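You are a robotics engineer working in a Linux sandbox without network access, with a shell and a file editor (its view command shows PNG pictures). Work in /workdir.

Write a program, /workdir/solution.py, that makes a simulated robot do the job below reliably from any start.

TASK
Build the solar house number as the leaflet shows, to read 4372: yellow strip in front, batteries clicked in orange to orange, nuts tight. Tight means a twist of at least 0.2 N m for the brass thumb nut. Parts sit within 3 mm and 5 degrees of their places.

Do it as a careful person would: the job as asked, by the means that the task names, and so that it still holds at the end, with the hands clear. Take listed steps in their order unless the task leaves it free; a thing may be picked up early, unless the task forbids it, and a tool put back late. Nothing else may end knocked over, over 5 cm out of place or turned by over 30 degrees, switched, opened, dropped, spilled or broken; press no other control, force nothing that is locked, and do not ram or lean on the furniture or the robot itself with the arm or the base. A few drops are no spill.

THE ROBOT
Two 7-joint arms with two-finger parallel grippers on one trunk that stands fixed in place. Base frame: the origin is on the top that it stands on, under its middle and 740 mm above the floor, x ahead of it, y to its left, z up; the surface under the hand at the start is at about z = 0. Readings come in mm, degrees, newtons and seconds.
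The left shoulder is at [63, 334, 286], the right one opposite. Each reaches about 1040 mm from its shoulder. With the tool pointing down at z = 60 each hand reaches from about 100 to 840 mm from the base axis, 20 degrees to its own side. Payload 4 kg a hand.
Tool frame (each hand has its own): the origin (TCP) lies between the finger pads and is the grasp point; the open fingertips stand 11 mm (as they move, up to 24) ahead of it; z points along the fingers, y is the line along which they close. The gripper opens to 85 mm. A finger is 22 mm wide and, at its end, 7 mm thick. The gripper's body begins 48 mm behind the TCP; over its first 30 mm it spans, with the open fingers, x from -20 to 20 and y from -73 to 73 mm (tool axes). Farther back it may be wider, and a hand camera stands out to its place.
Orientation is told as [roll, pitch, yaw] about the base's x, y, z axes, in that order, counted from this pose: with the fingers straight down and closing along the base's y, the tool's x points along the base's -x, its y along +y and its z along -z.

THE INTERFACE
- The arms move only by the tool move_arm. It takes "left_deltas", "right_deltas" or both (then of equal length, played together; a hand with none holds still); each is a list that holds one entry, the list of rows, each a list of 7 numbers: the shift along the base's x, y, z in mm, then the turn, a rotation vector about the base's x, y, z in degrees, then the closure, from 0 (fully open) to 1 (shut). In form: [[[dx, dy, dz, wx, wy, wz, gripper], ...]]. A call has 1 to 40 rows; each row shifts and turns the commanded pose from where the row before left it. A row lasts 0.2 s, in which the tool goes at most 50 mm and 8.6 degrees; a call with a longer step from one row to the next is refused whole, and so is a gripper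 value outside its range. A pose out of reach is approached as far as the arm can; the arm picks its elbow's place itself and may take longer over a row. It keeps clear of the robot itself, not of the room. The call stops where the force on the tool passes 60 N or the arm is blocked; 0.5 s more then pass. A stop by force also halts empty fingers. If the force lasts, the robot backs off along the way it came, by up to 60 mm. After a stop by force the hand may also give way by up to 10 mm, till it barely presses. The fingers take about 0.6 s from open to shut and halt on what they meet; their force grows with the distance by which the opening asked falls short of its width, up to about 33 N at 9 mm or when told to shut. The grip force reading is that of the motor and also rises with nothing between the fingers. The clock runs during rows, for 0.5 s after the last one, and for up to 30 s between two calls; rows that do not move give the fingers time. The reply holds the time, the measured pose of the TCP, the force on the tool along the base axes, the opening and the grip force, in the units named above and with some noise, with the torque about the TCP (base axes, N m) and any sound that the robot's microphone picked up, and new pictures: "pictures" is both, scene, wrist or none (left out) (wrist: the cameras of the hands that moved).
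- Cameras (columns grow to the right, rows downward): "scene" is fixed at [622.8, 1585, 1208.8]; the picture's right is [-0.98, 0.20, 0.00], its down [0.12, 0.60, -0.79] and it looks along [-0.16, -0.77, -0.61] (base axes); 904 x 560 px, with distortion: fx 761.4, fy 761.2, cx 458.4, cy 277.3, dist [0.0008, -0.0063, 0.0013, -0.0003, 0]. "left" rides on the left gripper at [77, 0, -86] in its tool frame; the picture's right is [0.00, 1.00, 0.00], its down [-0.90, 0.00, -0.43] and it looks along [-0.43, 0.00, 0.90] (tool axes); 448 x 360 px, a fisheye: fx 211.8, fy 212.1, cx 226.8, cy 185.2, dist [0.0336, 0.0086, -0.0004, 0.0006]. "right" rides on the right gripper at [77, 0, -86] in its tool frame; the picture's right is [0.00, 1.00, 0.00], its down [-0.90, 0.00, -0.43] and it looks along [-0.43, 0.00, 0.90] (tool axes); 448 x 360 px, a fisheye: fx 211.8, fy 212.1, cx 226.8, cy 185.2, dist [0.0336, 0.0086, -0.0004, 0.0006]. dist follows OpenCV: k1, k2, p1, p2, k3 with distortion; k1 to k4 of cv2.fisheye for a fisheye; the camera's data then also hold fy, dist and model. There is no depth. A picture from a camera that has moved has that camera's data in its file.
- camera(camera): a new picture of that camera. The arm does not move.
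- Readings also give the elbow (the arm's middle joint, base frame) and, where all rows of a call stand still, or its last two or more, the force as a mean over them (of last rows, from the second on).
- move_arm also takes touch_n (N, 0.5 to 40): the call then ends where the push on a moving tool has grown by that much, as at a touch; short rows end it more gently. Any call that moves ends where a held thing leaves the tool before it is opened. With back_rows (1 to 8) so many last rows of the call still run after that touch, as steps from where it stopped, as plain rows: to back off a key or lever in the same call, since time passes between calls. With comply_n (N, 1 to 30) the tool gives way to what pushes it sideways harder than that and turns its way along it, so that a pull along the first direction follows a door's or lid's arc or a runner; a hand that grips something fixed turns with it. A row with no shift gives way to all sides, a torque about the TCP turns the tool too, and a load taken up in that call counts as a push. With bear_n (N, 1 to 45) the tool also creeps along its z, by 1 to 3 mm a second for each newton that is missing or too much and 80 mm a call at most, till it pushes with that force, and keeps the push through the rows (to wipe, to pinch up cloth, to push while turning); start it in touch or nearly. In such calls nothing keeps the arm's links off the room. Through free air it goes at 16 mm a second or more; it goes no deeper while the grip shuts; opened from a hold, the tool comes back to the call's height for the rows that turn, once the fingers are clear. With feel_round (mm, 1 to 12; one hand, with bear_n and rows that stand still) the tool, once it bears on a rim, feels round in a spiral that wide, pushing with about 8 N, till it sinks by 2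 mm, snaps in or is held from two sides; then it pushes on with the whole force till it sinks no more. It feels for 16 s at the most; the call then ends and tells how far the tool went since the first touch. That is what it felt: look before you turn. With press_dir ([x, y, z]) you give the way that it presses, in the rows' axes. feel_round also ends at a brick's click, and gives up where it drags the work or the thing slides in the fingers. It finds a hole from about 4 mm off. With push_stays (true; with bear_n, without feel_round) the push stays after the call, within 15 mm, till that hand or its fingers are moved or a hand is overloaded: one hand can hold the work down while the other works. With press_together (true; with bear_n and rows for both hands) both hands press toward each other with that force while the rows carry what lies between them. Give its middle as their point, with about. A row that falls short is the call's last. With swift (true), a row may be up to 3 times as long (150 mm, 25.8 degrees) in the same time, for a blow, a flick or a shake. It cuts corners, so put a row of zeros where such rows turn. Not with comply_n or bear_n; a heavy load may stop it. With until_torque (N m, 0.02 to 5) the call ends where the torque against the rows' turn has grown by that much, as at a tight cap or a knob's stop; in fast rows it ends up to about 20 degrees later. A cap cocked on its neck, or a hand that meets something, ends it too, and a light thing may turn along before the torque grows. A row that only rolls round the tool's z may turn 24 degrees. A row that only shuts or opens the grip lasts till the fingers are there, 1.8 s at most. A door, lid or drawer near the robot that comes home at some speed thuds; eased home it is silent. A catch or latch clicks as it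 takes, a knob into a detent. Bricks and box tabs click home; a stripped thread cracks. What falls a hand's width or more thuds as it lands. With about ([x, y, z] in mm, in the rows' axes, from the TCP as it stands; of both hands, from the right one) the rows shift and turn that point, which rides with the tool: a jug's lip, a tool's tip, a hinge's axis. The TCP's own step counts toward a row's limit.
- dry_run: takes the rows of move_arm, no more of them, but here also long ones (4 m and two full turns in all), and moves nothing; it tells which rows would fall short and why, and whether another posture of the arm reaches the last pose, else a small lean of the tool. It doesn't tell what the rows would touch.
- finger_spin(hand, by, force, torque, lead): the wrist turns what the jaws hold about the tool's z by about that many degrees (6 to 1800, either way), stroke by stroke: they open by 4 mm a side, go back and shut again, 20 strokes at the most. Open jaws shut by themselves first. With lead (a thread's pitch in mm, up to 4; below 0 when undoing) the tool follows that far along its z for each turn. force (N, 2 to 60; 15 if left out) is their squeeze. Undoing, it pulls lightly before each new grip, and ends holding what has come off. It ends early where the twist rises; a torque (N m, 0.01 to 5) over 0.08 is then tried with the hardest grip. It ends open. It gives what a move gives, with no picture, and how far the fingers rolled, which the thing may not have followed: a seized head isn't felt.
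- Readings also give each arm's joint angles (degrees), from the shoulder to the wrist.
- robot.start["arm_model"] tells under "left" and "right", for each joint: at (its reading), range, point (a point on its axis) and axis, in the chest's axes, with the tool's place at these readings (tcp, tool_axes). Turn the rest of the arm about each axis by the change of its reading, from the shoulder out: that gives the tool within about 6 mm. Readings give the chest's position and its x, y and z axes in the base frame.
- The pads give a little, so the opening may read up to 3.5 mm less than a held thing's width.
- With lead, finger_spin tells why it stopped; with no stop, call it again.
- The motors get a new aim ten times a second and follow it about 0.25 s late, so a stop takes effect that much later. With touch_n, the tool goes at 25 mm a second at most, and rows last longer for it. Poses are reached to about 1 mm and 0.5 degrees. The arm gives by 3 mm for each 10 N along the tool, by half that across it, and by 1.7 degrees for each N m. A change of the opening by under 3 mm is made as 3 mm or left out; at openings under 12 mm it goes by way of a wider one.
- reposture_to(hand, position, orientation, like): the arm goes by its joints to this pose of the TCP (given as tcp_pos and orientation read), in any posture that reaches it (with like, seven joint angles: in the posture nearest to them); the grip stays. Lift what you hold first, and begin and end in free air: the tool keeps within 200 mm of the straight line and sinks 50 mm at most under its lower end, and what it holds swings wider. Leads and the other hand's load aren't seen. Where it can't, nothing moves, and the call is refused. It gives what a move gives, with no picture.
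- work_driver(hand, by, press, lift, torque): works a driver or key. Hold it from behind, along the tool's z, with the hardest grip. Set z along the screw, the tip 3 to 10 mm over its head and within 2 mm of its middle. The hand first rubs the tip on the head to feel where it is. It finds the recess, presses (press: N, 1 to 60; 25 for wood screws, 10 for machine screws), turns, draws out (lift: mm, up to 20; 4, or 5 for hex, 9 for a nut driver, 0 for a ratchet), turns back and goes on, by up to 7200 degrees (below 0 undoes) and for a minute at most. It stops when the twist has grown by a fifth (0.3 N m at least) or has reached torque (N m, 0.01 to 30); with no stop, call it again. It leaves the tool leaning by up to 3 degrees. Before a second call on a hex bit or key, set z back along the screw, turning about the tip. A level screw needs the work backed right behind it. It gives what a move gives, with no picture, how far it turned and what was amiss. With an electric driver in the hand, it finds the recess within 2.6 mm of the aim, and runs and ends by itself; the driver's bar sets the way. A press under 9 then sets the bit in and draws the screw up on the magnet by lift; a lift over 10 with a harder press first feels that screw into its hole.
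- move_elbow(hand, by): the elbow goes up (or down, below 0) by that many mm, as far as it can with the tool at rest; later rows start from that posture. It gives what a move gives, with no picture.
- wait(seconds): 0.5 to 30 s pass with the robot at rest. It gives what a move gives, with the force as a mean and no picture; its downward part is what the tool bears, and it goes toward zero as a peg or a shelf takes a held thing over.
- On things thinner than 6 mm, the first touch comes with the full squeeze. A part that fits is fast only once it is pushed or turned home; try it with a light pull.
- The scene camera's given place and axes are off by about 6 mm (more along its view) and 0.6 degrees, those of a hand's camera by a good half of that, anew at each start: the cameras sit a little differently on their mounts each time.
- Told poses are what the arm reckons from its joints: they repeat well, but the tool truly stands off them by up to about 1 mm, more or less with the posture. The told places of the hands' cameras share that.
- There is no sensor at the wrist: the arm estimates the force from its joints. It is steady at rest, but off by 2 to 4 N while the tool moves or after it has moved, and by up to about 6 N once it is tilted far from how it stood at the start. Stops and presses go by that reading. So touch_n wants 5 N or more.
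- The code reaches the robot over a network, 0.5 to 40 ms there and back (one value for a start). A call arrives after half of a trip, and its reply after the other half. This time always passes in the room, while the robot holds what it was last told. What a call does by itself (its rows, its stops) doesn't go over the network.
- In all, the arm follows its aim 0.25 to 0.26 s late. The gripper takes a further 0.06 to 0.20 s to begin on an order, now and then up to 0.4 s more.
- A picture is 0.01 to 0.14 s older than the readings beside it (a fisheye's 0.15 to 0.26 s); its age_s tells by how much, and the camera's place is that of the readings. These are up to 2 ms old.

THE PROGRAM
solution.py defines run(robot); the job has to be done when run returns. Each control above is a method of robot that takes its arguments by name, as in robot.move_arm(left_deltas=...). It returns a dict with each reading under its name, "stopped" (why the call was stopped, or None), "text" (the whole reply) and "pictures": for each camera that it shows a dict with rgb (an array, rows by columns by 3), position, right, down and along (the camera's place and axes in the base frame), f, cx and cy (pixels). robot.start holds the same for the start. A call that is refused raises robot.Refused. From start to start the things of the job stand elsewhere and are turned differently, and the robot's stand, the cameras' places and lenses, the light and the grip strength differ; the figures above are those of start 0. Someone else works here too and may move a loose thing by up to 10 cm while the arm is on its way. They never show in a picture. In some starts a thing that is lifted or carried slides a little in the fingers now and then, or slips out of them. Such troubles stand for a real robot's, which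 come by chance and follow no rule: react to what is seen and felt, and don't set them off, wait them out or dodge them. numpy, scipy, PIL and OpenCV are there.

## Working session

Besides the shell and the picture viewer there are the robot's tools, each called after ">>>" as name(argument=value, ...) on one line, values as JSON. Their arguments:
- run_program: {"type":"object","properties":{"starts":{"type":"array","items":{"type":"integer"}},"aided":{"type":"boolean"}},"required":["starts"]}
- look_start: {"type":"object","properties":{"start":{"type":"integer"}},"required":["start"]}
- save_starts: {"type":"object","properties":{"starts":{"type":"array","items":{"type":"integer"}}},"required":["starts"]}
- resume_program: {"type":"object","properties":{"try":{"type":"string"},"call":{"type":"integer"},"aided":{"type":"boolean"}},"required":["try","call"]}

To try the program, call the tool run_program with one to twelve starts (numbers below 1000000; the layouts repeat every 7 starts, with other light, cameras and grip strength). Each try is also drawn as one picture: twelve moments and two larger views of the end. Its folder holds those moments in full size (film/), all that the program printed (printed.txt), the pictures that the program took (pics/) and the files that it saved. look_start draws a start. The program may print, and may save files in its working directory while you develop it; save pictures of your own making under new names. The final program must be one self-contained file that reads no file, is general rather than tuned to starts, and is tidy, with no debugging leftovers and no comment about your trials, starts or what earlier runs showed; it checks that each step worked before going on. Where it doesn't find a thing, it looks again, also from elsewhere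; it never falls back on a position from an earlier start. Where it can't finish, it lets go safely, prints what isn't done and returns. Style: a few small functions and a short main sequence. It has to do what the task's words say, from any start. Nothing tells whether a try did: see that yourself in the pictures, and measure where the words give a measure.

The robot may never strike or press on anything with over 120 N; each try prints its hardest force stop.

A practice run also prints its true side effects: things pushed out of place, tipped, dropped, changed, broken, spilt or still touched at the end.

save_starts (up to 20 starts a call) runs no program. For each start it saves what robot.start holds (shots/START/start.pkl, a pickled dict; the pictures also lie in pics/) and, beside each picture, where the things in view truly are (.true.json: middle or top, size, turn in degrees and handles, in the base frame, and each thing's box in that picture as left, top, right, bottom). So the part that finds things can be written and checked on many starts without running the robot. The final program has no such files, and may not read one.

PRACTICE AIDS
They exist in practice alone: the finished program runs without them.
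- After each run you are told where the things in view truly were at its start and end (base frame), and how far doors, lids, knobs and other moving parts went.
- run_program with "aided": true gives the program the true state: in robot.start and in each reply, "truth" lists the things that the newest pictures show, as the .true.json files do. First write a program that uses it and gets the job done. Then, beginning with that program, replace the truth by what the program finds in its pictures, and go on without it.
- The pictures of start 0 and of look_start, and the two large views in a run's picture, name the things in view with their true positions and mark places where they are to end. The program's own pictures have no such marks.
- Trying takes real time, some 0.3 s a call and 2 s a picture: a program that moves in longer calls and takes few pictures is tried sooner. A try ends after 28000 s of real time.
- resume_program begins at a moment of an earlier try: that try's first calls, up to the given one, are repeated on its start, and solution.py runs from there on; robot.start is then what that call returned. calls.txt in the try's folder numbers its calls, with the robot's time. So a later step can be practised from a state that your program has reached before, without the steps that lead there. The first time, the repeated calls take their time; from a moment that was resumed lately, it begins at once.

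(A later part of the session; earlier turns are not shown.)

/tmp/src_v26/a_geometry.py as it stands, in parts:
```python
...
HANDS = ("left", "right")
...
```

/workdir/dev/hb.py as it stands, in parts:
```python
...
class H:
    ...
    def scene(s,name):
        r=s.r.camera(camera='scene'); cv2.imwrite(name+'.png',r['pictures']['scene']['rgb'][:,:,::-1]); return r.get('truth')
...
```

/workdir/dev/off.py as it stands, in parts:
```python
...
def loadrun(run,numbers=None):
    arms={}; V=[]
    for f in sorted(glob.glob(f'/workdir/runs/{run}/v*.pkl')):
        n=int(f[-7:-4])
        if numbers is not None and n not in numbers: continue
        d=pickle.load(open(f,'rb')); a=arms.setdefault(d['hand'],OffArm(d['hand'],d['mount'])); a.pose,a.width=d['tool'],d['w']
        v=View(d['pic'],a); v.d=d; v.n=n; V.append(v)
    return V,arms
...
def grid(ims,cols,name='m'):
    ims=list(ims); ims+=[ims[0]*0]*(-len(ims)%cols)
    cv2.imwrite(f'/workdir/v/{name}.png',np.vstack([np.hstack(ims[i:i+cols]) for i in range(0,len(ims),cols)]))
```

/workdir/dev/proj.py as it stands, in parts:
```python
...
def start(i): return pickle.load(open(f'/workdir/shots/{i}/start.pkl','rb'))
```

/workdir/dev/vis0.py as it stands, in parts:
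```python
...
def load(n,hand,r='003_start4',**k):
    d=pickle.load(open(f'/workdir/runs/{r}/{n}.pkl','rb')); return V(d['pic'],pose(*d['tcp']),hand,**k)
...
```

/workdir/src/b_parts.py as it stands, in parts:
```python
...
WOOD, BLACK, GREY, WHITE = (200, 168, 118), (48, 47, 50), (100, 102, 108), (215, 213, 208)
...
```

```bash
cd /workdir; cat dev/hooks.py dev/off.py dev/refit.py dev/build.sh dev/lg.sh dev/lg2.sh; ls runs/033_start63 runs/033_start66 | head -120
```

```text
# ---- development hooks
import pickle, time, os
np.set_printoptions(precision=2, suppress=True, linewidth=220)
DEV = dict(n=0, t=0, calls=0, truth=None)
def log(*a):
    with open('log.txt', 'a') as f: print(f"[{DEV['calls']} t{DEV['t']:.0f}]", *a, file=f)
_read = Arm.read
def _dev_read(self, reply):
    DEV['t'] = reply['time_s']
    if reply is not self.robot.start: DEV['calls'] += 1
    if reply.get('truth'): DEV['truth'] = reply['truth']
    extra = [l for l in reply['text'].split('\n') if l and not l.startswith(('left', 'right', 'chest', 'time_s', 'truth', 'stopped', 'picture'))]
    if reply is not self.robot.start and (reply['stopped'] or extra):
        log('  reply', self.hand, np.array(reply[self.hand + '_tcp_pos']), 'f', reply[self.hand + '_ft_force'], 'tq', reply[self.hand + '_ft_torque'], 'w', reply[self.hand + '_grip_width'], '|', str(reply['stopped'])[:110], '|', ' / '.join(extra)[:300])
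    _read(self, reply)
Arm.read = _dev_read
_view = View.__init__
def _dev_view(self, picture, arm):
    _view(self, picture, arm)
    DEV['n'] += 1; self.number = DEV['n']
    b = DEV.get('bench')
    def cname(c): return None if c is None else (c.hand if isinstance(c, Arm) else b.parts.index(c) if c in b.parts else None)
    state = [(p.kind.name, p.local, cname(p.carrier), p.pose) for p in b.parts] if b else []
    pic = dict(picture); pic['rgb'] = np.array(pic['rgb'])
    pickle.dump(dict(pic=pic, truth=arm.reply.get('truth'), tool=arm.pose, w=float(arm.width), hand=arm.hand, mount=arm.camera.local, state=state, joints=arm.joints, t=DEV['t']), open(f'v{self.number:03d}.pkl', 'wb'))
View.__init__ = _dev_view
_bench = Bench.__init__
def _dev_bench(self, robot):
    DEV['bench'] = self; _bench(self, robot)
Bench.__init__ = _dev_bench
def _dev_setback(self, *a):
    Exception.__init__(self, *a); log('SETBACK', *a)
Setback.__init__ = _dev_setback
_route = Bench.route
def _dev_route(self, arm, goal, c):
    t = time.process_time(); r = _route(self, arm, goal, c)
    log('route', arm.hand, arm.joints.round(), '->', goal.round(), 'c', c, 'vias', len(r) - 1, 'cpu %.1f' % (time.process_time() - t)); return r
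Bench.route = _dev_route
def _true(part):
    """Error against the truth, where the aided run tells it."""
    T = [t for t in DEV['truth'] or [] if part.kind.name in t['name'] and 'rack' not in t['name']]
    if not T or not isinstance(part, Part): return ''
    sh = part.kind.shape; c = place(part.pose, [0, 0, {'frame': 64.5, 'rail': 11, 'hood': 12, 'tile': 45, 'battery': 0, 'nut': 8}.get(part.kind.name, 0)])
    t = min(T, key=lambda t: np.linalg.norm(c - t['centre'])); R = turn(z=t['yaw'])[:3, :3]
    return 'err %s yaw %.1f tilt %s' % (((c - t['centre']) @ R).round(1), (heading(part.pose) - t['yaw'] + 90) % 180 - 90, t['tilt'])
_fit = fit
def fit(pairs, freedom, others, reaches=(6, 3, 2), pivot=None):
    before = {p: p.local for p in freedom}; r = _fit(pairs, freedom, others, reaches, pivot)
    if reaches not in ((9, 5, 3, 2), (8, 6, 4, 3, 2, 1.3)) and (len({v for v, _ in pairs}) == 1 or len(freedom) > 1):
        log('fit v%d' % pairs[0][0].number, ' ; '.join('%s %.2f d%s %s' % (p.kind.name if p.kind else 'cam', r.get(p, -1), step_between(before[p], p.local).round(1), _true(p) if p.kind else '') for p in freedom))
    return r
_spot = spot
def spot(bench, kind, views, centre, radius, rough=False, level=None):
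    fallen = level; t = time.process_time(); r = _spot(bench, kind, views, centre, radius, rough, level)
    log('spot', kind.name, [v.number for v in views] if fallen else '', [(p.middle.round().tolist(), round(heading(p.pose)), round(p.tilt), p.digit, 'new' * (p in r)) for p in loose(bench, kind)], 'cpu %.0f' % (time.process_time() - t))
    if fallen: log('truth', [(t['name'][7:10], t['centre'], t['yaw'], t['tilt']) for t in DEV['truth'] or [] if kind.name in t['name'] and 'rack' not in t['name']])
    return r
_carry_out = carry_out
def carry_out(bench, step):
    log('=====', step.name); return _carry_out(bench, step)
_pick = pick
def pick(bench, part, arm, grip, width, posture):
    log('pick', part.kind.name, arm.hand, 'lean %.0f' % np.degrees(np.arccos(np.clip(-(part.pose @ grip)[2, 2], -1, 1))), posture.round()); return _pick(bench, part, arm, grip, width, posture)
_touch = Arm.touch_down
def _dev_touch(self, target, force, *a):
    e = (self.pose - target)[:2, 3]; r = _touch(self, target, force, *a); log('touch', force, 'height %.2f' % r, 'aside before', e, 'after', (self.pose - target)[:2, 3], 'f', self.force); return r
Arm.touch_down = _dev_touch
_track_load = track_load
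def track_load(bench, view):
    before = view.arm.load.local; _track_load(bench, view); d = step_between(before, view.arm.load.local)
    if np.abs(d).max() > 1.5: log('SLID', d.round(1), _true(view.arm.load))
_play = Arm.play
def _dev_play(self, steps, **options):
    _play(self, steps, **options)
    if self.load and self.load.kind is NUT and self.pose[2, 3] < 150: log('   nutmove', list(options), self.pose[:3, 3], 'q7 %.0f' % self.joints[6], 'f', self.force, self.reply[self.hand + '_ft_torque'])
Arm.play = _dev_play
_fetch_h = fetch
def fetch(bench, step):
    if DEV['t'] > 2600: raise Missing('dev time cap')
    return _fetch_h(bench, step)
SEARCH_TIME = 2400
_arm_init = Arm.__init__
def _dev_arm_init(self, robot, hand):
    _arm_init(self, robot, hand)
    if not DEV.get('wrapped'):
        DEV['wrapped'] = True; rp = robot.reposture_to
        def reposture_to(**k):
            try: return rp(**k)
            except robot.Refused as e: log('REFUSED', k['hand'], np.round(k['like']), str(e)[:200]); raise
        try: robot.reposture_to = reposture_to
        except Exception as e: log('cannot wrap', e)
Arm.__init__ = _dev_arm_init
"""Offline loader: exec the sources, load saved views."""
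import sys,pickle,glob,time,json,os
for _f in sorted(glob.glob('/workdir/src/*.py')): exec(compile(open(_f).read(),_f,'exec'))
np.set_printoptions(precision=2,suppress=True,linewidth=200)
class OffArm:
    def __init__(s,hand,mount): s.hand=hand; s.camera=Part(None,mount,s); s.load=s.kind=None
def loadrun(run,numbers=None):
    arms={}; V=[]
    for f in sorted(glob.glob(f'/workdir/runs/{run}/v*.pkl')):
        n=int(f[-7:-4])
        if numbers is not None and n not in numbers: continue
        d=pickle.load(open(f,'rb')); a=arms.setdefault(d['hand'],OffArm(d['hand'],d['mount'])); a.pose,a.width=d['tool'],d['w']
        v=View(d['pic'],a); v.d=d; v.n=n; V.append(v)
    return V,arms
def truth(start):
    out={}
    for f in sorted(glob.glob(f'/workdir/shots/*/pics/*.true.json')):
        if int(f.split('/')[3])%7!=start%7: continue
        for t in json.load(open(f))['things']:
            L=out.setdefault(t['name'],[])
            if not any(np.hypot(*(u[:2,3]-t['centre'][:2]))<10 for u in L): L.append(shift(*t['centre'][:2])@turn(z=t['yaw']))
    return out
NAMES=dict(frame='frame',rail='rail',hood='hood',tile='tile$',battery='battery',nut='nut',leaflet='leaflet')
def true_of(start,kind):
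    import re
    return [T for n,L in truth(start).items() if re.search(NAMES[kind.name],n) for T in L]
def draw(v,parts,S=2,ms=()):
    im=cv2.resize(np.clip(v.image[:,:,::-1],0,255).astype(np.uint8),None,fx=S,fy=S,interpolation=cv2.INTER_CUBIC)
    for p in parts:
        sh,T=v.body(p); o=place(inverse(T),v.camera[:3,3]); fa=sh.normals@o>sh.offsets
        E=sh.edges[fa[sh.edges[:,2]]!=fa[sh.edges[:,3]]]; C=place(T,sh.corners); t=np.linspace(0,1,12)[:,None]
        for e in E: cv2.polylines(im,[np.int32(np.clip((v.pixels(C[e[0]]*(1-t)+C[e[1]]*t)+.5)*S-.5,-1e4,1e4)*16)],False,(0,255,0),1,cv2.LINE_AA,4)
    for m in ms:
        for u,w in zip(m[1],m[3]): cv2.circle(im,tuple(np.int32(((u+.5)*S-.5)*16)),20,(0,0,255) if w>0 else (255,0,0),-1,cv2.LINE_AA,4)
    return im
def grid(ims,cols,name='m'):
    ims=list(ims); ims+=[ims[0]*0]*(-len(ims)%cols)
    cv2.imwrite(f'/workdir/v/{name}.png',np.vstack([np.hstack(ims[i:i+cols]) for i in range(0,len(ims),cols)]))
"""Offline re-run of the tracking fits on saved views."""
import sys; sys.path.insert(0,'/workdir/dev'); from off import *
KINDS={k.name:k for k in (FRAME,RAIL,HOOD,TILE,BATTERY,NUT,LEAFLET,STAND,WALL)}
def scene(run,n):
    d=pickle.load(open(f'/workdir/runs/{run}/v{n:03d}.pkl','rb')); a=OffArm(d['hand'],d['mount']); a.pose,a.width=d['tool'],d['w']
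    P=[Part(KINDS[k],l) for k,l,c,_ in d['state']]
    for p,(k,l,c,W) in zip(P,d['state']):
        if isinstance(c,str): p.carrier=a; a.load=p
        elif c is not None: p.carrier=P[c]
    v=View(d['pic'],a); v.d=d; v.n=n
    return v,P
def err(v,p):
    T=[t for t in v.d['truth'] or [] if p.kind.name in t['name'] and 'rack' not in t['name']]
    if not T: return np.full(4,np.nan)
    c=place(p.pose,[0,0,{'frame':64.5,'rail':11,'hood':12,'tile':45,'battery':0,'nut':8}.get(p.kind.name,0)])
    t=min(T,key=lambda t:np.linalg.norm(c-t['centre'])); return np.r_[(c-t['centre'])@turn(z=t['yaw'])[:3,:3],(heading(p.pose)-t['yaw']+90)%180-90]
def picture(v,p,P,S=2,reach=2):
    im=draw(v,[],S); m=match_edges(v,p,P,reach); px=v.pixels(place(v.body(p)[1],m[0])); e=((px-m[1])*m[2]).sum(1)
    for u,w,ee in zip(px,m[3],e): cv2.circle(im,tuple(np.int32(((u+.5)*S-.5)*16)),24,(0,255,0) if w>0 and abs(ee)<1.3 else (0,0,255) if w>0 else (255,0,0),-1,cv2.LINE_AA,4)
    return im
#!/bin/bash
# build.sh [extra files...]: sources + extras -> solution.py
cd /workdir; cat src/*.py "$@" > solution.py; python3 -c "import ast;ast.parse(open('solution.py').read())"; wc -l solution.py
#!/bin/bash
# lg.sh run_start [grep pattern]: compact log
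sed -e 's/  */ /g; s/\[ /[/g; s/ \]/]/g; s/stopped in row \([0-9]*\) ([a-z]* hand): the force on the tool changed by as much as was asked[^|]*/touch@\1 /; s/-0\. /0 /g; s/\([0-9]\)\. /\1 /g; s/\.\]/]/g; s/ tq \[[^]]*\]//' /workdir/runs/$1/log.txt | grep -E "${2:-.}" | cut -c1-${3:-200}
#!/bin/bash
/workdir/dev/lg.sh $1 "X3|SETBACK|=====|pick|spot [a-z]* \[[0-9]|SLID|touch [0-9]|$4" 400 | sed -E "s/\(\[([-0-9]+)\.0, ([-0-9]+)\.0, ([-0-9]+)\.0\], (-?[0-9]+), ([0-9]+), '?([0-9]|None)'?, ''\),? ?//g; s/ aside before.*//; s/\.0([],) ])/\1/g; s/, None, 'new'//g; s/ cpu [0-9.]*//; s/spot ([a-z]*) \[([0-9]*)[^]]*\]/spot \1 v\2/" | awk "/===== $2/{p=1} p" | head -${3:-40} | cut -c1-200
runs/033_start63:
calls.txt
film
film.png
log.txt
pics
printed.txt
solution.py
v001.pkl
v002.pkl
v003.pkl
v004.pkl
v005.pkl
v006.pkl
v007.pkl
v008.pkl
v009.pkl
v010.pkl
v011.pkl
v012.pkl
v013.pkl
v014.pkl
v015.pkl
v016.pkl
v017.pkl
v018.pkl
v019.pkl
v020.pkl
v021.pkl
v022.pkl
v023.pkl
v024.pkl
v025.pkl
v026.pkl
v027.pkl
v028.pkl
v029.pkl
v030.pkl
v031.pkl
v032.pkl
v033.pkl
v034.pkl
v035.pkl
v036.pkl
v037.pkl
v038.pkl
v039.pkl
v040.pkl
v041.pkl
v042.pkl
v043.pkl
v044.pkl
v045.pkl
v046.pkl
v047.pkl
v048.pkl
v049.pkl
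v050.pkl
v051.pkl
v052.pkl
v053.pkl
v054.pkl
v055.pkl
v056.pkl
v057.pkl
v058.pkl
v059.pkl
v060.pkl
v061.pkl
v062.pkl
v063.pkl
v064.pkl
v065.pkl
v066.pkl
v067.pkl
v068.pkl
v069.pkl
v070.pkl
v071.pkl

runs/033_start66:
calls.txt
film
film.png
log.txt
pics
printed.txt
solution.py
v001.pkl
v002.pkl
v003.pkl
v004.pkl
v005.pkl
v006.pkl
v007.pkl
v008.pkl
v009.pkl
v010.pkl
v011.pkl
v012.pkl
v013.pkl
v014.pkl
v015.pkl
v016.pkl
v017.pkl
v018.pkl
v019.pkl
v020.pkl
v021.pkl
v022.pkl
v023.pkl
v024.pkl
v025.pkl
v026.pkl
v027.pkl
v028.pkl
v029.pkl
v030.pkl
v031.pkl
v032.pkl
```

```bash
cd /workdir; dev/lg.sh 033_start63 "." 260 | head -40; cat > /tmp/a.py <<'E'
import sys; sys.path.insert(0,'/workdir/dev'); from off import *
V,arms=loadrun('033_start63',range(1,13))
grid([np.uint8(v.d['pic']['rgb'][:,:,::-1]) for v in V[:8]],4,'m')
for v in V:
    image=np.float32(v.d['pic']['rgb'])
    print(v.n, v.d['hand'], (image[100,100]/np.maximum(v.image[100,100],1e-3)*WOOD).round())
E
python3 /tmp/a.py
```

```text
[3 t3] route left [24 32 65 69 -29 96 -146] -> [24 32 65 69 -29 96 -56] c 30 vias 0 cpu 0.1
[6 t9] route left [23 31 62 69 -27 95 -57] -> [24 32 65 69 -29 96 34] c 30 vias 0 cpu 0.0
[9 t16] route left [23 30 60 69 -26 95 31] -> [24 32 65 69 -29 96 124] c 30 vias 0 cpu 0.0
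[13 t24] route right [37 16 -8 78 2 86 136] -> [37 16 -8 78 2 86 46] c 30 vias 0 cpu 0.1
[16 t31] route right [38 16 -7 79 2 86 46] -> [37 16 -8 78 2 86 -44] c 30 vias 0 cpu 0.1
[19 t37] route right [36 16 -8 78 2 86 -45] -> [37 16 -8 78 2 86 -134] c 30 vias 0 cpu 0.1
[22 t44] spot frame [([395.0, 190.0, 64.0], -132, 0, None, 'new')] cpu 3
[22 t44] fit v1 frame 0.96 d[-0.2 -0.8 0 0 0 0] ; cam -1.00 d[0.7 -1.3 -1.8 0.1 0.1 -0.2] ; cam -1.00 d[0.6 2.7 2.5 0.2 0.2 -0.3] 
[22 t44] spot leaflet [([580.0, 19.0, 132.0], -134, 0, None, 'new')] cpu 1
[22 t44] spot hood [([186.0, -129.0, 12.0], -129, 0, None, 'new')] cpu 1
[22 t44] spot rail [] cpu 1
[22 t44] fit v1 frame 0.95 d[0 0 0 0 0 -0] ; hood 0.98 d[-0.1 0 0 0 0 -0] ; cam -1.00 d[0 0 0 0 0 -0] ; cam -1.00 d[0 0.1 0 0 0 0] 
[22 t44] spot tile [] cpu 1
[22 t44] spot battery [([132.0, -9.0, 13.0], 126, 0, None, 'new'), ([98.0, -35.0, 13.0], -54, 0, None, 'new'), ([166.0, 14.0, 13.0], -55, 0, None, 'new')] cpu 2
[22 t44] spot nut [([51.0, 100.0, 8.0], 117, 0, None, 'new'), ([33.0, -152.0, 8.0], -126, 0, None, 'new')] cpu 1
[22 t44] ===== tile 4
[22 t44] route right [37 16 -7 78 2 86 -134] -> [0 -15 0 97 0 99 0] c 30 vias 0 cpu 0.0
[25 t64] route left [24 31 64 69 -28 96 124] -> [-20 -7 0 139 -49 42 -113] c 30 vias 0 cpu 0.1
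[30 t80] route left [-19 -7 1 139 -49 42 -113] -> [79 31 0 108 30 67 -142] c 30 vias 1 cpu 0.2
[34 t88] route left [79 30 0 108 30 67 -142] -> [38 53 0 51 3 111 -72] c 30 vias 1 cpu 0.1
[37 t94] route left [38 53 0 51 2 111 -72] -> [-5 32 0 85 -23 90 -34] c 30 vias 0 cpu 0.0
[39 t97] spot tile [9, 10, 11, 12] [([529.0, 398.0, 63.0], -119, 0, '3', 'new')] cpu 8
[39 t97] truth []
[39 t97] route left [-5 32 0 85 -23 90 -34] -> [-66 3 0 141 -41 56 -119] c 30 vias 0 cpu 0.0
[42 t112] route left [-58 3 8 141 -41 57 -118] -> [81 2 0 135 29 69 -7] c 30 vias 1 cpu 0.1
[46 t122] route left [74 3 -7 135 29 69 -8] -> [33 32 0 88 5 94 -23] c 30 vias 0 cpu 0.1
[48 t125] route left [33 32 0 88 5 94 -23] -> [-23 25 0 103 -14 85 29] c 30 vias 0 cpu 0.0
[50 t130] spot tile [13, 14, 15, 16] [([529.0, 398.0, 63.0], -119, 0, '3', '')] cpu 5
[50 t130] truth []
[50 t130] route left [-24 25 0 103 -14 85 29] -> [15 1 0 134 -49 20 -96] c 30 vias 0 cpu 0.1
[54 t143] route left [12 1 -4 134 -48 20 -97] -> [69 27 0 106 34 68 -42] c 30 vias 1 cpu 0.1
[58 t151] route left [68 27 0 106 34 68 -43] -> [43 39 0 68 9 92 -30] c 30 vias 0 cpu 0.1
[60 t154] route left [43 39 0 68 9 92 -30] -> [-2 40 0 75 -24 91 8] c 30 vias 0 cpu 0.0
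[62 t158] spot tile [17, 18, 19, 20] [([529.0, 398.0, 63.0], -119, 0, '3', '')] cpu 6
[62 t158] truth []
[62 t158] route left [-3 40 -2 75 -23 90 7] -> [-50 16 0 115 -42 59 -48] c 30 vias 0 cpu 0.1
[64 t168] route left [-49 16 2 115 -42 60 -48] -> [14 5 0 128 51 40 82] c 30 vias 0 cpu 0.1
[68 t178] route left [13 5 -1 128 51 40 83] -> [8 44 0 65 19 100 1] c 30 vias 0 cpu 0.0
[71 t185] route left [8 44 1 66 19 100 2] -> [-42 35 0 81 -16 86 42] c 30 vias 0 cpu 0.1
[73 t188] spot tile [21, 22, 23, 24] [] cpu 7
1 left [200. 168. 118.]
2 left [200. 168. 118.]
3 left [200. 168. 118.]
4 left [200. 168. 118.]
5 right [191. 158. 111.]
6 right [194. 162. 114.]
7 right [205. 171. 121.]
8 right [180. 150. 105.]
9 left [200. 168. 118.]
10 left [200. 168. 118.]
11 left [200. 168. 118.]
12 left [200. 168. 118.]
```

View /workdir/v/m.png

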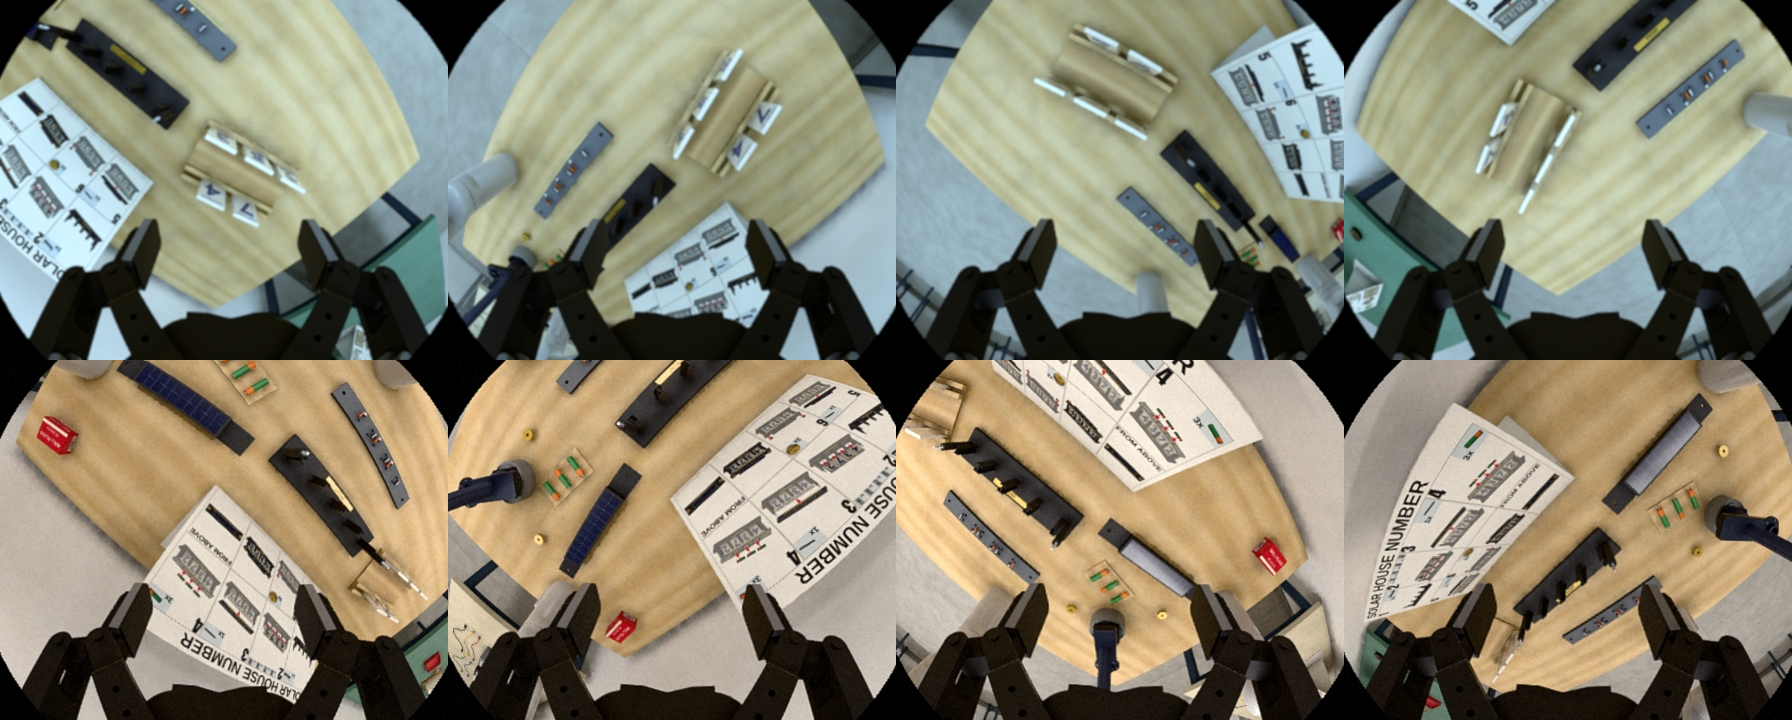

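```bash
cd /workdir; cat > /tmp/a.py <<'E'
import sys; sys.path.insert(0,'/workdir/dev'); from off import *
import glob
rows=[]
for f in sorted(glob.glob('/workdir/shots/*/start.pkl')):
    d=pickle.load(open(f,'rb'))
    for h in HANDS:
        im=np.float32(d['pictures'][h]['rgb'])
        r,g,b=im[:240:3,::3].reshape(-1,3).T+1
        w=(r>70)&(b/g<0.85)&(g/r>0.6)&(g/r<1.2)&(b/g>0.45)
        m=np.median([r[w],g[w],b[w]],axis=1)
        rows.append((f.split('/')[3],h,*m,m[1]/m[0],m[2]/m[0],m[2]/m[1],w.mean()))
seen_=set()
for f in sorted(glob.glob('/workdir/runs/*/v00[15].pkl')):
    d=pickle.load(open(f,'rb')); key=(f.split('_start')[1].split('/')[0],d['hand'])
    if key in seen_: continue
    seen_.add(key)
    im=np.float32(d['pic']['rgb'])
    r,g,b=im[:240:3,::3].reshape(-1,3).T+1
    w=(r>70)&(b/g<0.85)&(g/r>0.6)&(g/r<1.2)&(b/g>0.45)
    m=np.median([r[w],g[w],b[w]],axis=1)
    rows.append(('r'+key[0],key[1],*m,m[1]/m[0],m[2]/m[0],m[2]/m[1],w.mean()))
A=np.array([r[2:] for r in rows]); print(len(A))
for q in (0,1,5,25,50,75,95,99,100): print(q,np.percentile(A,q,axis=0))
for c in (3,4,5):
    o=np.argsort(A[:,c]); print([ (rows[i][0],rows[i][1][0],round(A[i,c],2)) for i in list(o[:4])+list(o[-6:])])
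E
python3 /tmp/a.py; ls shots | wc -l
```

```text
179
0 [138.   113.    77.     0.78   0.49   0.63   0.41]
1 [142.56 120.56  81.34   0.78   0.53   0.65   0.42]
5 [160.7  134.    91.     0.8    0.53   0.66   0.48]
25 [177.   148.5  103.5    0.83   0.57   0.68   0.58]
50 [189.   160.   113.     0.84   0.59   0.71   0.62]
75 [202.   170.   123.     0.86   0.62   0.73   0.67]
95 [221.   185.   134.     0.89   0.67   0.76   0.74]
99 [228.86 193.74 146.22   0.95   0.73   0.78   0.76]
100 [254.   210.   165.     1.03   0.84   0.81   0.76]
[('r33', 'l', np.float64(0.78)), ('3', 'r', np.float64(0.78)), ('r99', 'r', np.float64(0.78)), ('r3', 'r', np.float64(0.79)), ('r98', 'l', np.float64(0.91)), ('r105', 'l', np.float64(0.92)), ('2', 'l', np.float64(0.93)), ('r2', 'l', np.float64(0.93)), ('r30', 'l', np.float64(1.01)), ('r63', 'l', np.float64(1.03))]
[('r33', 'l', np.float64(0.49)), ('3', 'r', np.float64(0.52)), ('6', 'l', np.float64(0.53)), ('r103', 'r', np.float64(0.53)), ('r101', 'l', np.float64(0.69)), ('r69', 'l', np.float64(0.69)), ('r2', 'l', np.float64(0.71)), ('2', 'l', np.float64(0.71)), ('r30', 'l', np.float64(0.77)), ('r63', 'l', np.float64(0.84))]
[('r33', 'l', np.float64(0.63)), ('r26', 'l', np.float64(0.65)), ('r103', 'l', np.float64(0.65)), ('r26', 'r', np.float64(0.65)), ('r30', 'l', np.float64(0.76)), ('r25', 'r', np.float64(0.76)), ('2', 'l', np.float64(0.77)), ('r69', 'l', np.float64(0.78)), ('r101', 'l', np.float64(0.79)), ('r63', 'l', np.float64(0.81))]
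20
```

```bash
cd /workdir; ls dev; grep -l "survey\|calibrate" dev/*.py; dev/lg.sh 033_start66 "." 260 | awk '/===== battery 1/{p=1} p' | grep -v route | head -50
```

```text
base.py
build.sh
cases.py
crop.py
e1.py
e2.py
e3.py
e4.py
e5.py
e6.py
ed.py
fake.py
fit1.pkl
fit1.py
fit2.py
hb.py
hooks.py
kin0.py
lg.sh
lg2.sh
lib.py
mkresume.py
model4.py
mont.py
mount4.pkl
moved.py
off.py
ortho.py
p1.py
p2.py
p3.py
p4.py
p5.py
p6.py
p7.py
proj.py
refit.py
s1.py
show.py
stats.pkl
t1.py
t2.py
t_arm.py
t_bias.py
t_cal.py
t_fall.py
t_fall2.py
t_find.py
t_flip.py
t_hand.py
t_leaf.py
t_load.py
t_load.sh
t_load_sum.py
t_move.py
t_plan.py
t_rand.py
t_s1.py
t_top.py
t_track.py
t_why.py
vis0.py
x1.py
x2.py
x3.py
x4.py
x5.py
x6.py
dev/t_leaf.py
dev/x2.py
[128 t234] ===== battery 1
[128 t234] pick battery right lean 10 [77 25 0 96 -8 66 139]
[132 t243] fit v29 battery 0.94 d[-1 -0.2 0 0 0 -0.1] 
[134 t245] fit v30 battery 0.82 d[0.2 0.7 0 0 0 0.9] 
[141 t260] fit v31 battery 0.85 d[0.1 0.1 0 0 0 0] 
[141 t260] fit v31 frame 0.75 d[-0.2 0.6 0 0 0 0.2] ; rail 0.96 d[0.1 0 -0.1 0 0 0] 
[144 t262] fit v32 battery 0.53 d[0 0 0 0 0 0] 
[144 t262] SLID [-1.3 0 1.5 0 -4.1 -0] 
[144 t262] fit v32 frame 0.76 d[0.5 0.3 0 0 0 0.1] ; rail 0.91 d[0.1 -0.2 -0.2 0 0 0.1] 
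[147 t268] reply right [299.5 359.4 155] f [-1.8, -0.2, 2.7] w 13.6 | touch@9 | 
[148 t269] reply right [299.8 359.6 154.7] f [-1.7, 0.4, 1.9] w 13.6 | touch@6 | 
[148 t269] touch 9 height 7.24 aside before [0.27 -0.13] after [-0.03 0.47] f [-1.7 0.4 1.9]
[149 t283] reply right [299.5 358 149.4] f [-2.3, -1.3, 2.1] w 13.6 | stopped in row 3 (right hand): it sank and bears again, or is held from two sides; the commanded pose is now t | the right tool went since the first touch: [-0.2, -1.7, -5.5]
[154 t290] reply right [300.6 365.1 160.9] f [-3.3, -1.6, 3.5] w 0.0 | touch@15 | 
[155 t293] reply right [301.1 365.4 160.8] f [-2.6, -1.8, 3.7] w 0.0 | touch@12 | 
[155 t293] touch 38 height 4.18 aside before [0.8 0.17] after [1.3 0.07] f [-2.6 -1.8 3.7]
[162 t301] SETBACK the battery did not click in
[163 t302] fit v34 battery 0.63 d[-1.2 -0.2 0 0 0 -0] 
[163 t302] fit v34 frame 0.00 d[0.1 -3.3 0 0 0 0.1] ; rail 0.00 d[0 0 0 0 0 0] 
[178 t328] reply right [113.2 83 96.9] f [-1.3, -0.7, 1.4] w 13.6 | stopped in row 4 (right hand): the force on the tool passed its limit at 60 N (the readings are from after the | stops so far: 1, the hardest at 60 N
[178 t328] SETBACK the arm was held up
```

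```bash
cd /workdir; for d in runs/0{24,30,33}_start*; do r=$(basename $d); dev/lg.sh $r "=====|touch (9|38)|SETBACK|feel|sank|click" 170 | awk '/===== battery 1/{p=1} /===== hood/{p=0} p' | grep -E "touch (9|38)|SETBACK" | sed -E 's/^\[[0-9]+ t[0-9]+\] //; s/ aside before.*//; s/touch //; s/height //' | tr '\n' ';' | sed "s/^/$r: /"; echo; done
```

```text
024_start32: 9 0.77;38 -0.62;9 3.97;38 -0.81;9 1.72;38 -0.19;
024_start33: 9 6.30;38 -0.62;9 8.80;9 8.00;38 7.14;SETBACK the battery did not click in;9 4.51;38 -0.88;9 0.14;38 -0.61;

024_start35: 9 4.23;38 -1.07;9 4.83;38 -1.01;9 4.19;38 -0.44;
024_start36: 9 1.42;38 -0.04;9 0.30;38 -0.42;9 9.50;9 8.66;9 9.31;9 8.59;9 8.30;38 7.77;SETBACK the battery did not click in;9 1.76;38 -0.44;
024_start37: 9 11.76;9 5.54;38 -0.74;9 -1.57;38 -0.74;9 8.54;9 7.96;38 -0.59;
024_start38: 9 5.49;38 4.33;SETBACK the battery did not click in;9 5.52;38 -0.58;9 0.27;38 -1.06;9 0.12;38 -0.67;
024_start39: 9 5.10;38 6.72;SETBACK the battery did not click in;9 2.16;38 -0.45;9 4.49;38 -0.98;9 0.14;38 -0.62;
024_start40: 9 2.78;38 -0.16;9 4.69;38 -0.49;9 4.75;38 -0.14;
024_start41: 9 -0.09;38 4.95;SETBACK the battery fell out of its bay;9 16.38;9 19.21;9 11.16;9 12.05;9 11.74;9 16.01;9 11.45;SETBACK the battery does not go in;SETBACK the battery cannot be set down in this grip;SETBACK the fingers missed the battery;SETBACK the fingers did not get down round the battery;SETBACK the fingers missed the battery;SETBACK the fingers did not get down round the battery;9 3.29;38 5.50;SETBACK the battery did not click in;9 8.75;9 4.96;38 0.24;SETBACK the fingers did not get down round the battery;SETBACK the fingers did not get down round the battery;9 1.29;38 -0.09;9 1.44;38 -0.56;

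024_start43: 9 9.32;9 1.04;38 -0.11;9 4.20;38 -0.03;9 4.75;38 -0.32;
030_start44: 9 -0.26;38 -0.91;SETBACK the battery is no longer where it was;9 2.96;38 -1.02;9 4.28;38 -0.83;
030_start45: 9 3.68;38 -0.66;9 1.69;38 -0.95;9 4.37;38 -0.39;
030_start46: 9 5.02;38 -0.55;9 4.73;38 -1.04;SETBACK the battery slipped out of the fingers;SETBACK no free way for the arm;
030_start47: 9 3.44;38 -0.46;9 12.63;38 -0.20;9 1.49;38 -0.23;
030_start48: 9 4.38;38 -0.28;SETBACK the battery fell out of its bay;9 15.15;9 14.41;9 14.42;9 14.02;9 14.92;9 14.68;38 -0.26;9 4.52;38 -0.52;SETBACK the arm was held up;
030_start49: 9 3.99;38 -0.95;9 5.75;38 -0.86;9 -0.18;38 0.06;
030_start50: 9 10.62;38 6.07;SETBACK the battery did not click in;9 4.21;38 -0.25;9 1.83;38 -0.51;9 -0.50;38 -0.74;
030_start51: 9 -0.67;38 -0.72;9 -0.65;38 -0.99;9 4.03;38 -0.90;
030_start52: 9 7.32;38 -0.10;9 -0.44;38 -0.79;9 2.07;38 -0.57;
030_start53: 9 0.30;38 -0.44;9 4.14;38 -0.10;9 4.33;38 -0.01;
030_start54: 9 -0.16;38 -1.20;9 0.39;38 -1.36;9 0.52;38 -1.05;
030_start55: 9 4.34;38 0.20;SETBACK the battery fell out of its bay;9 13.38;9 14.04;9 13.71;9 13.49;9 15.03;9 13.62;9 15.38;SETBACK the battery does not go in;9 14.19;9 13.20;9 12.75;9 12.30;9 11.88;9 10.88;9 11.29;SETBACK the battery does not go in;9 13.66;9 13.27;9 12.65;9 12.26;9 11.96;9 11.75;9 11.36;SETBACK the battery does not go in;9 11.08;9 10.61;9 10.40;9 9.69;9 9.95;9 9.22;9 11.01;SETBACK the battery does not go in;9 10.26;9 10.15;9 9.91;9 9.55;9 9.45;9 9.26;9 9.07;SETBACK the battery does not go in;SETBACK the battery slipped out of the fingers;9 16.17;9 15.37;9 15.13;9 14.05;9 13.17;9 12.49;9 11.52;SETBACK the battery does not go in;9 10.88;9 10.20;9 10.02;9 9.11;38 -0.42;
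033_start56: 9 5.85;38 -0.78;9 10.19;38 -1.18;9 4.64;38 0.22;
033_start57: 9 1.65;38 0.03;9 0.73;38 -0.31;9 4.00;38 -0.35;
033_start58: 9 4.85;38 -0.20;9 4.23;38 -0.44;9 2.59;38 0.03;
033_start59: 9 4.31;38 -0.50;9 10.60;38 -0.64;SETBACK the battery slipped out of the fingers;9 5.88;38 -0.28;
033_start60: 9 4.16;38 -0.78;9 4.03;38 -0.91;9 4.26;38 -0.32;
033_start61: 9 5.77;38 -1.07;9 3.09;38 -1.14;9 4.24;38 -1.12;
033_start62: 9 2.24;38 4.64;SETBACK the battery did not click in;9 3.43;38 0.30;9 4.29;38 -0.49;9 4.83;38 -0.41;

033_start64: 9 8.15;38 -0.41;9 2.18;38 -0.56;9 10.48;38 -0.39;
033_start66: 9 7.24;38 4.18;SETBACK the battery did not click in;SETBACK the arm was held up;
033_start67: 9 -0.45;38 -0.80;9 4.23;38 -0.67;9 4.19;38 0.25;
033_start69: 9 4.37;38 0.73;9 0.72;38 -1.09;9 4.04;38 -0.69;
```

```bash
cd /workdir; grep -h -i -o "sound[^/]*\|heard[^/]*\|click[^/|]*" runs/033_start*/log.txt | sort | uniq -c | sort -rn | head; sed -n 145,165p runs/033_start66/calls.txt | cut -c1-260; cat > /tmp/a.py <<'E'
import sys; sys.path.insert(0,'/workdir/dev'); from refit import *
ims=[]
for n in (31,32,33,34):
    v,P=scene('033_start66',n)
    im=np.uint8(np.clip(v.image[:,:,::-1],0,255))
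    ims.append(cv2.resize(im[110:290,124:324],None,fx=4,fy=4,interpolation=cv2.INTER_CUBIC))
grid(ims,2)
E
python3 /tmp/a.py
```

```text
     30 heard: snap
      2 click in
      1 heard: thud
145 264.6 s move_arm
146 265.3 s move_arm
147 267.6 s move_arm
148 269.4 s move_arm
149 283.0 s move_arm
150 284.2 s move_arm
151 285.0 s move_arm
152 286.0 s move_arm
153 286.7 s move_arm
154 290.2 s move_arm
155 293.2 s move_arm
156 294.1 s move_arm
157 295.2 s move_arm
158 296.1 s move_arm
159 296.8 s move_arm
160 299.3 s move_arm
161 300.4 s move_arm
162 301.4 s move_arm
163 302.1 s move_arm
164 304.7 s reposture_to
165 305.4 s move_arm
```

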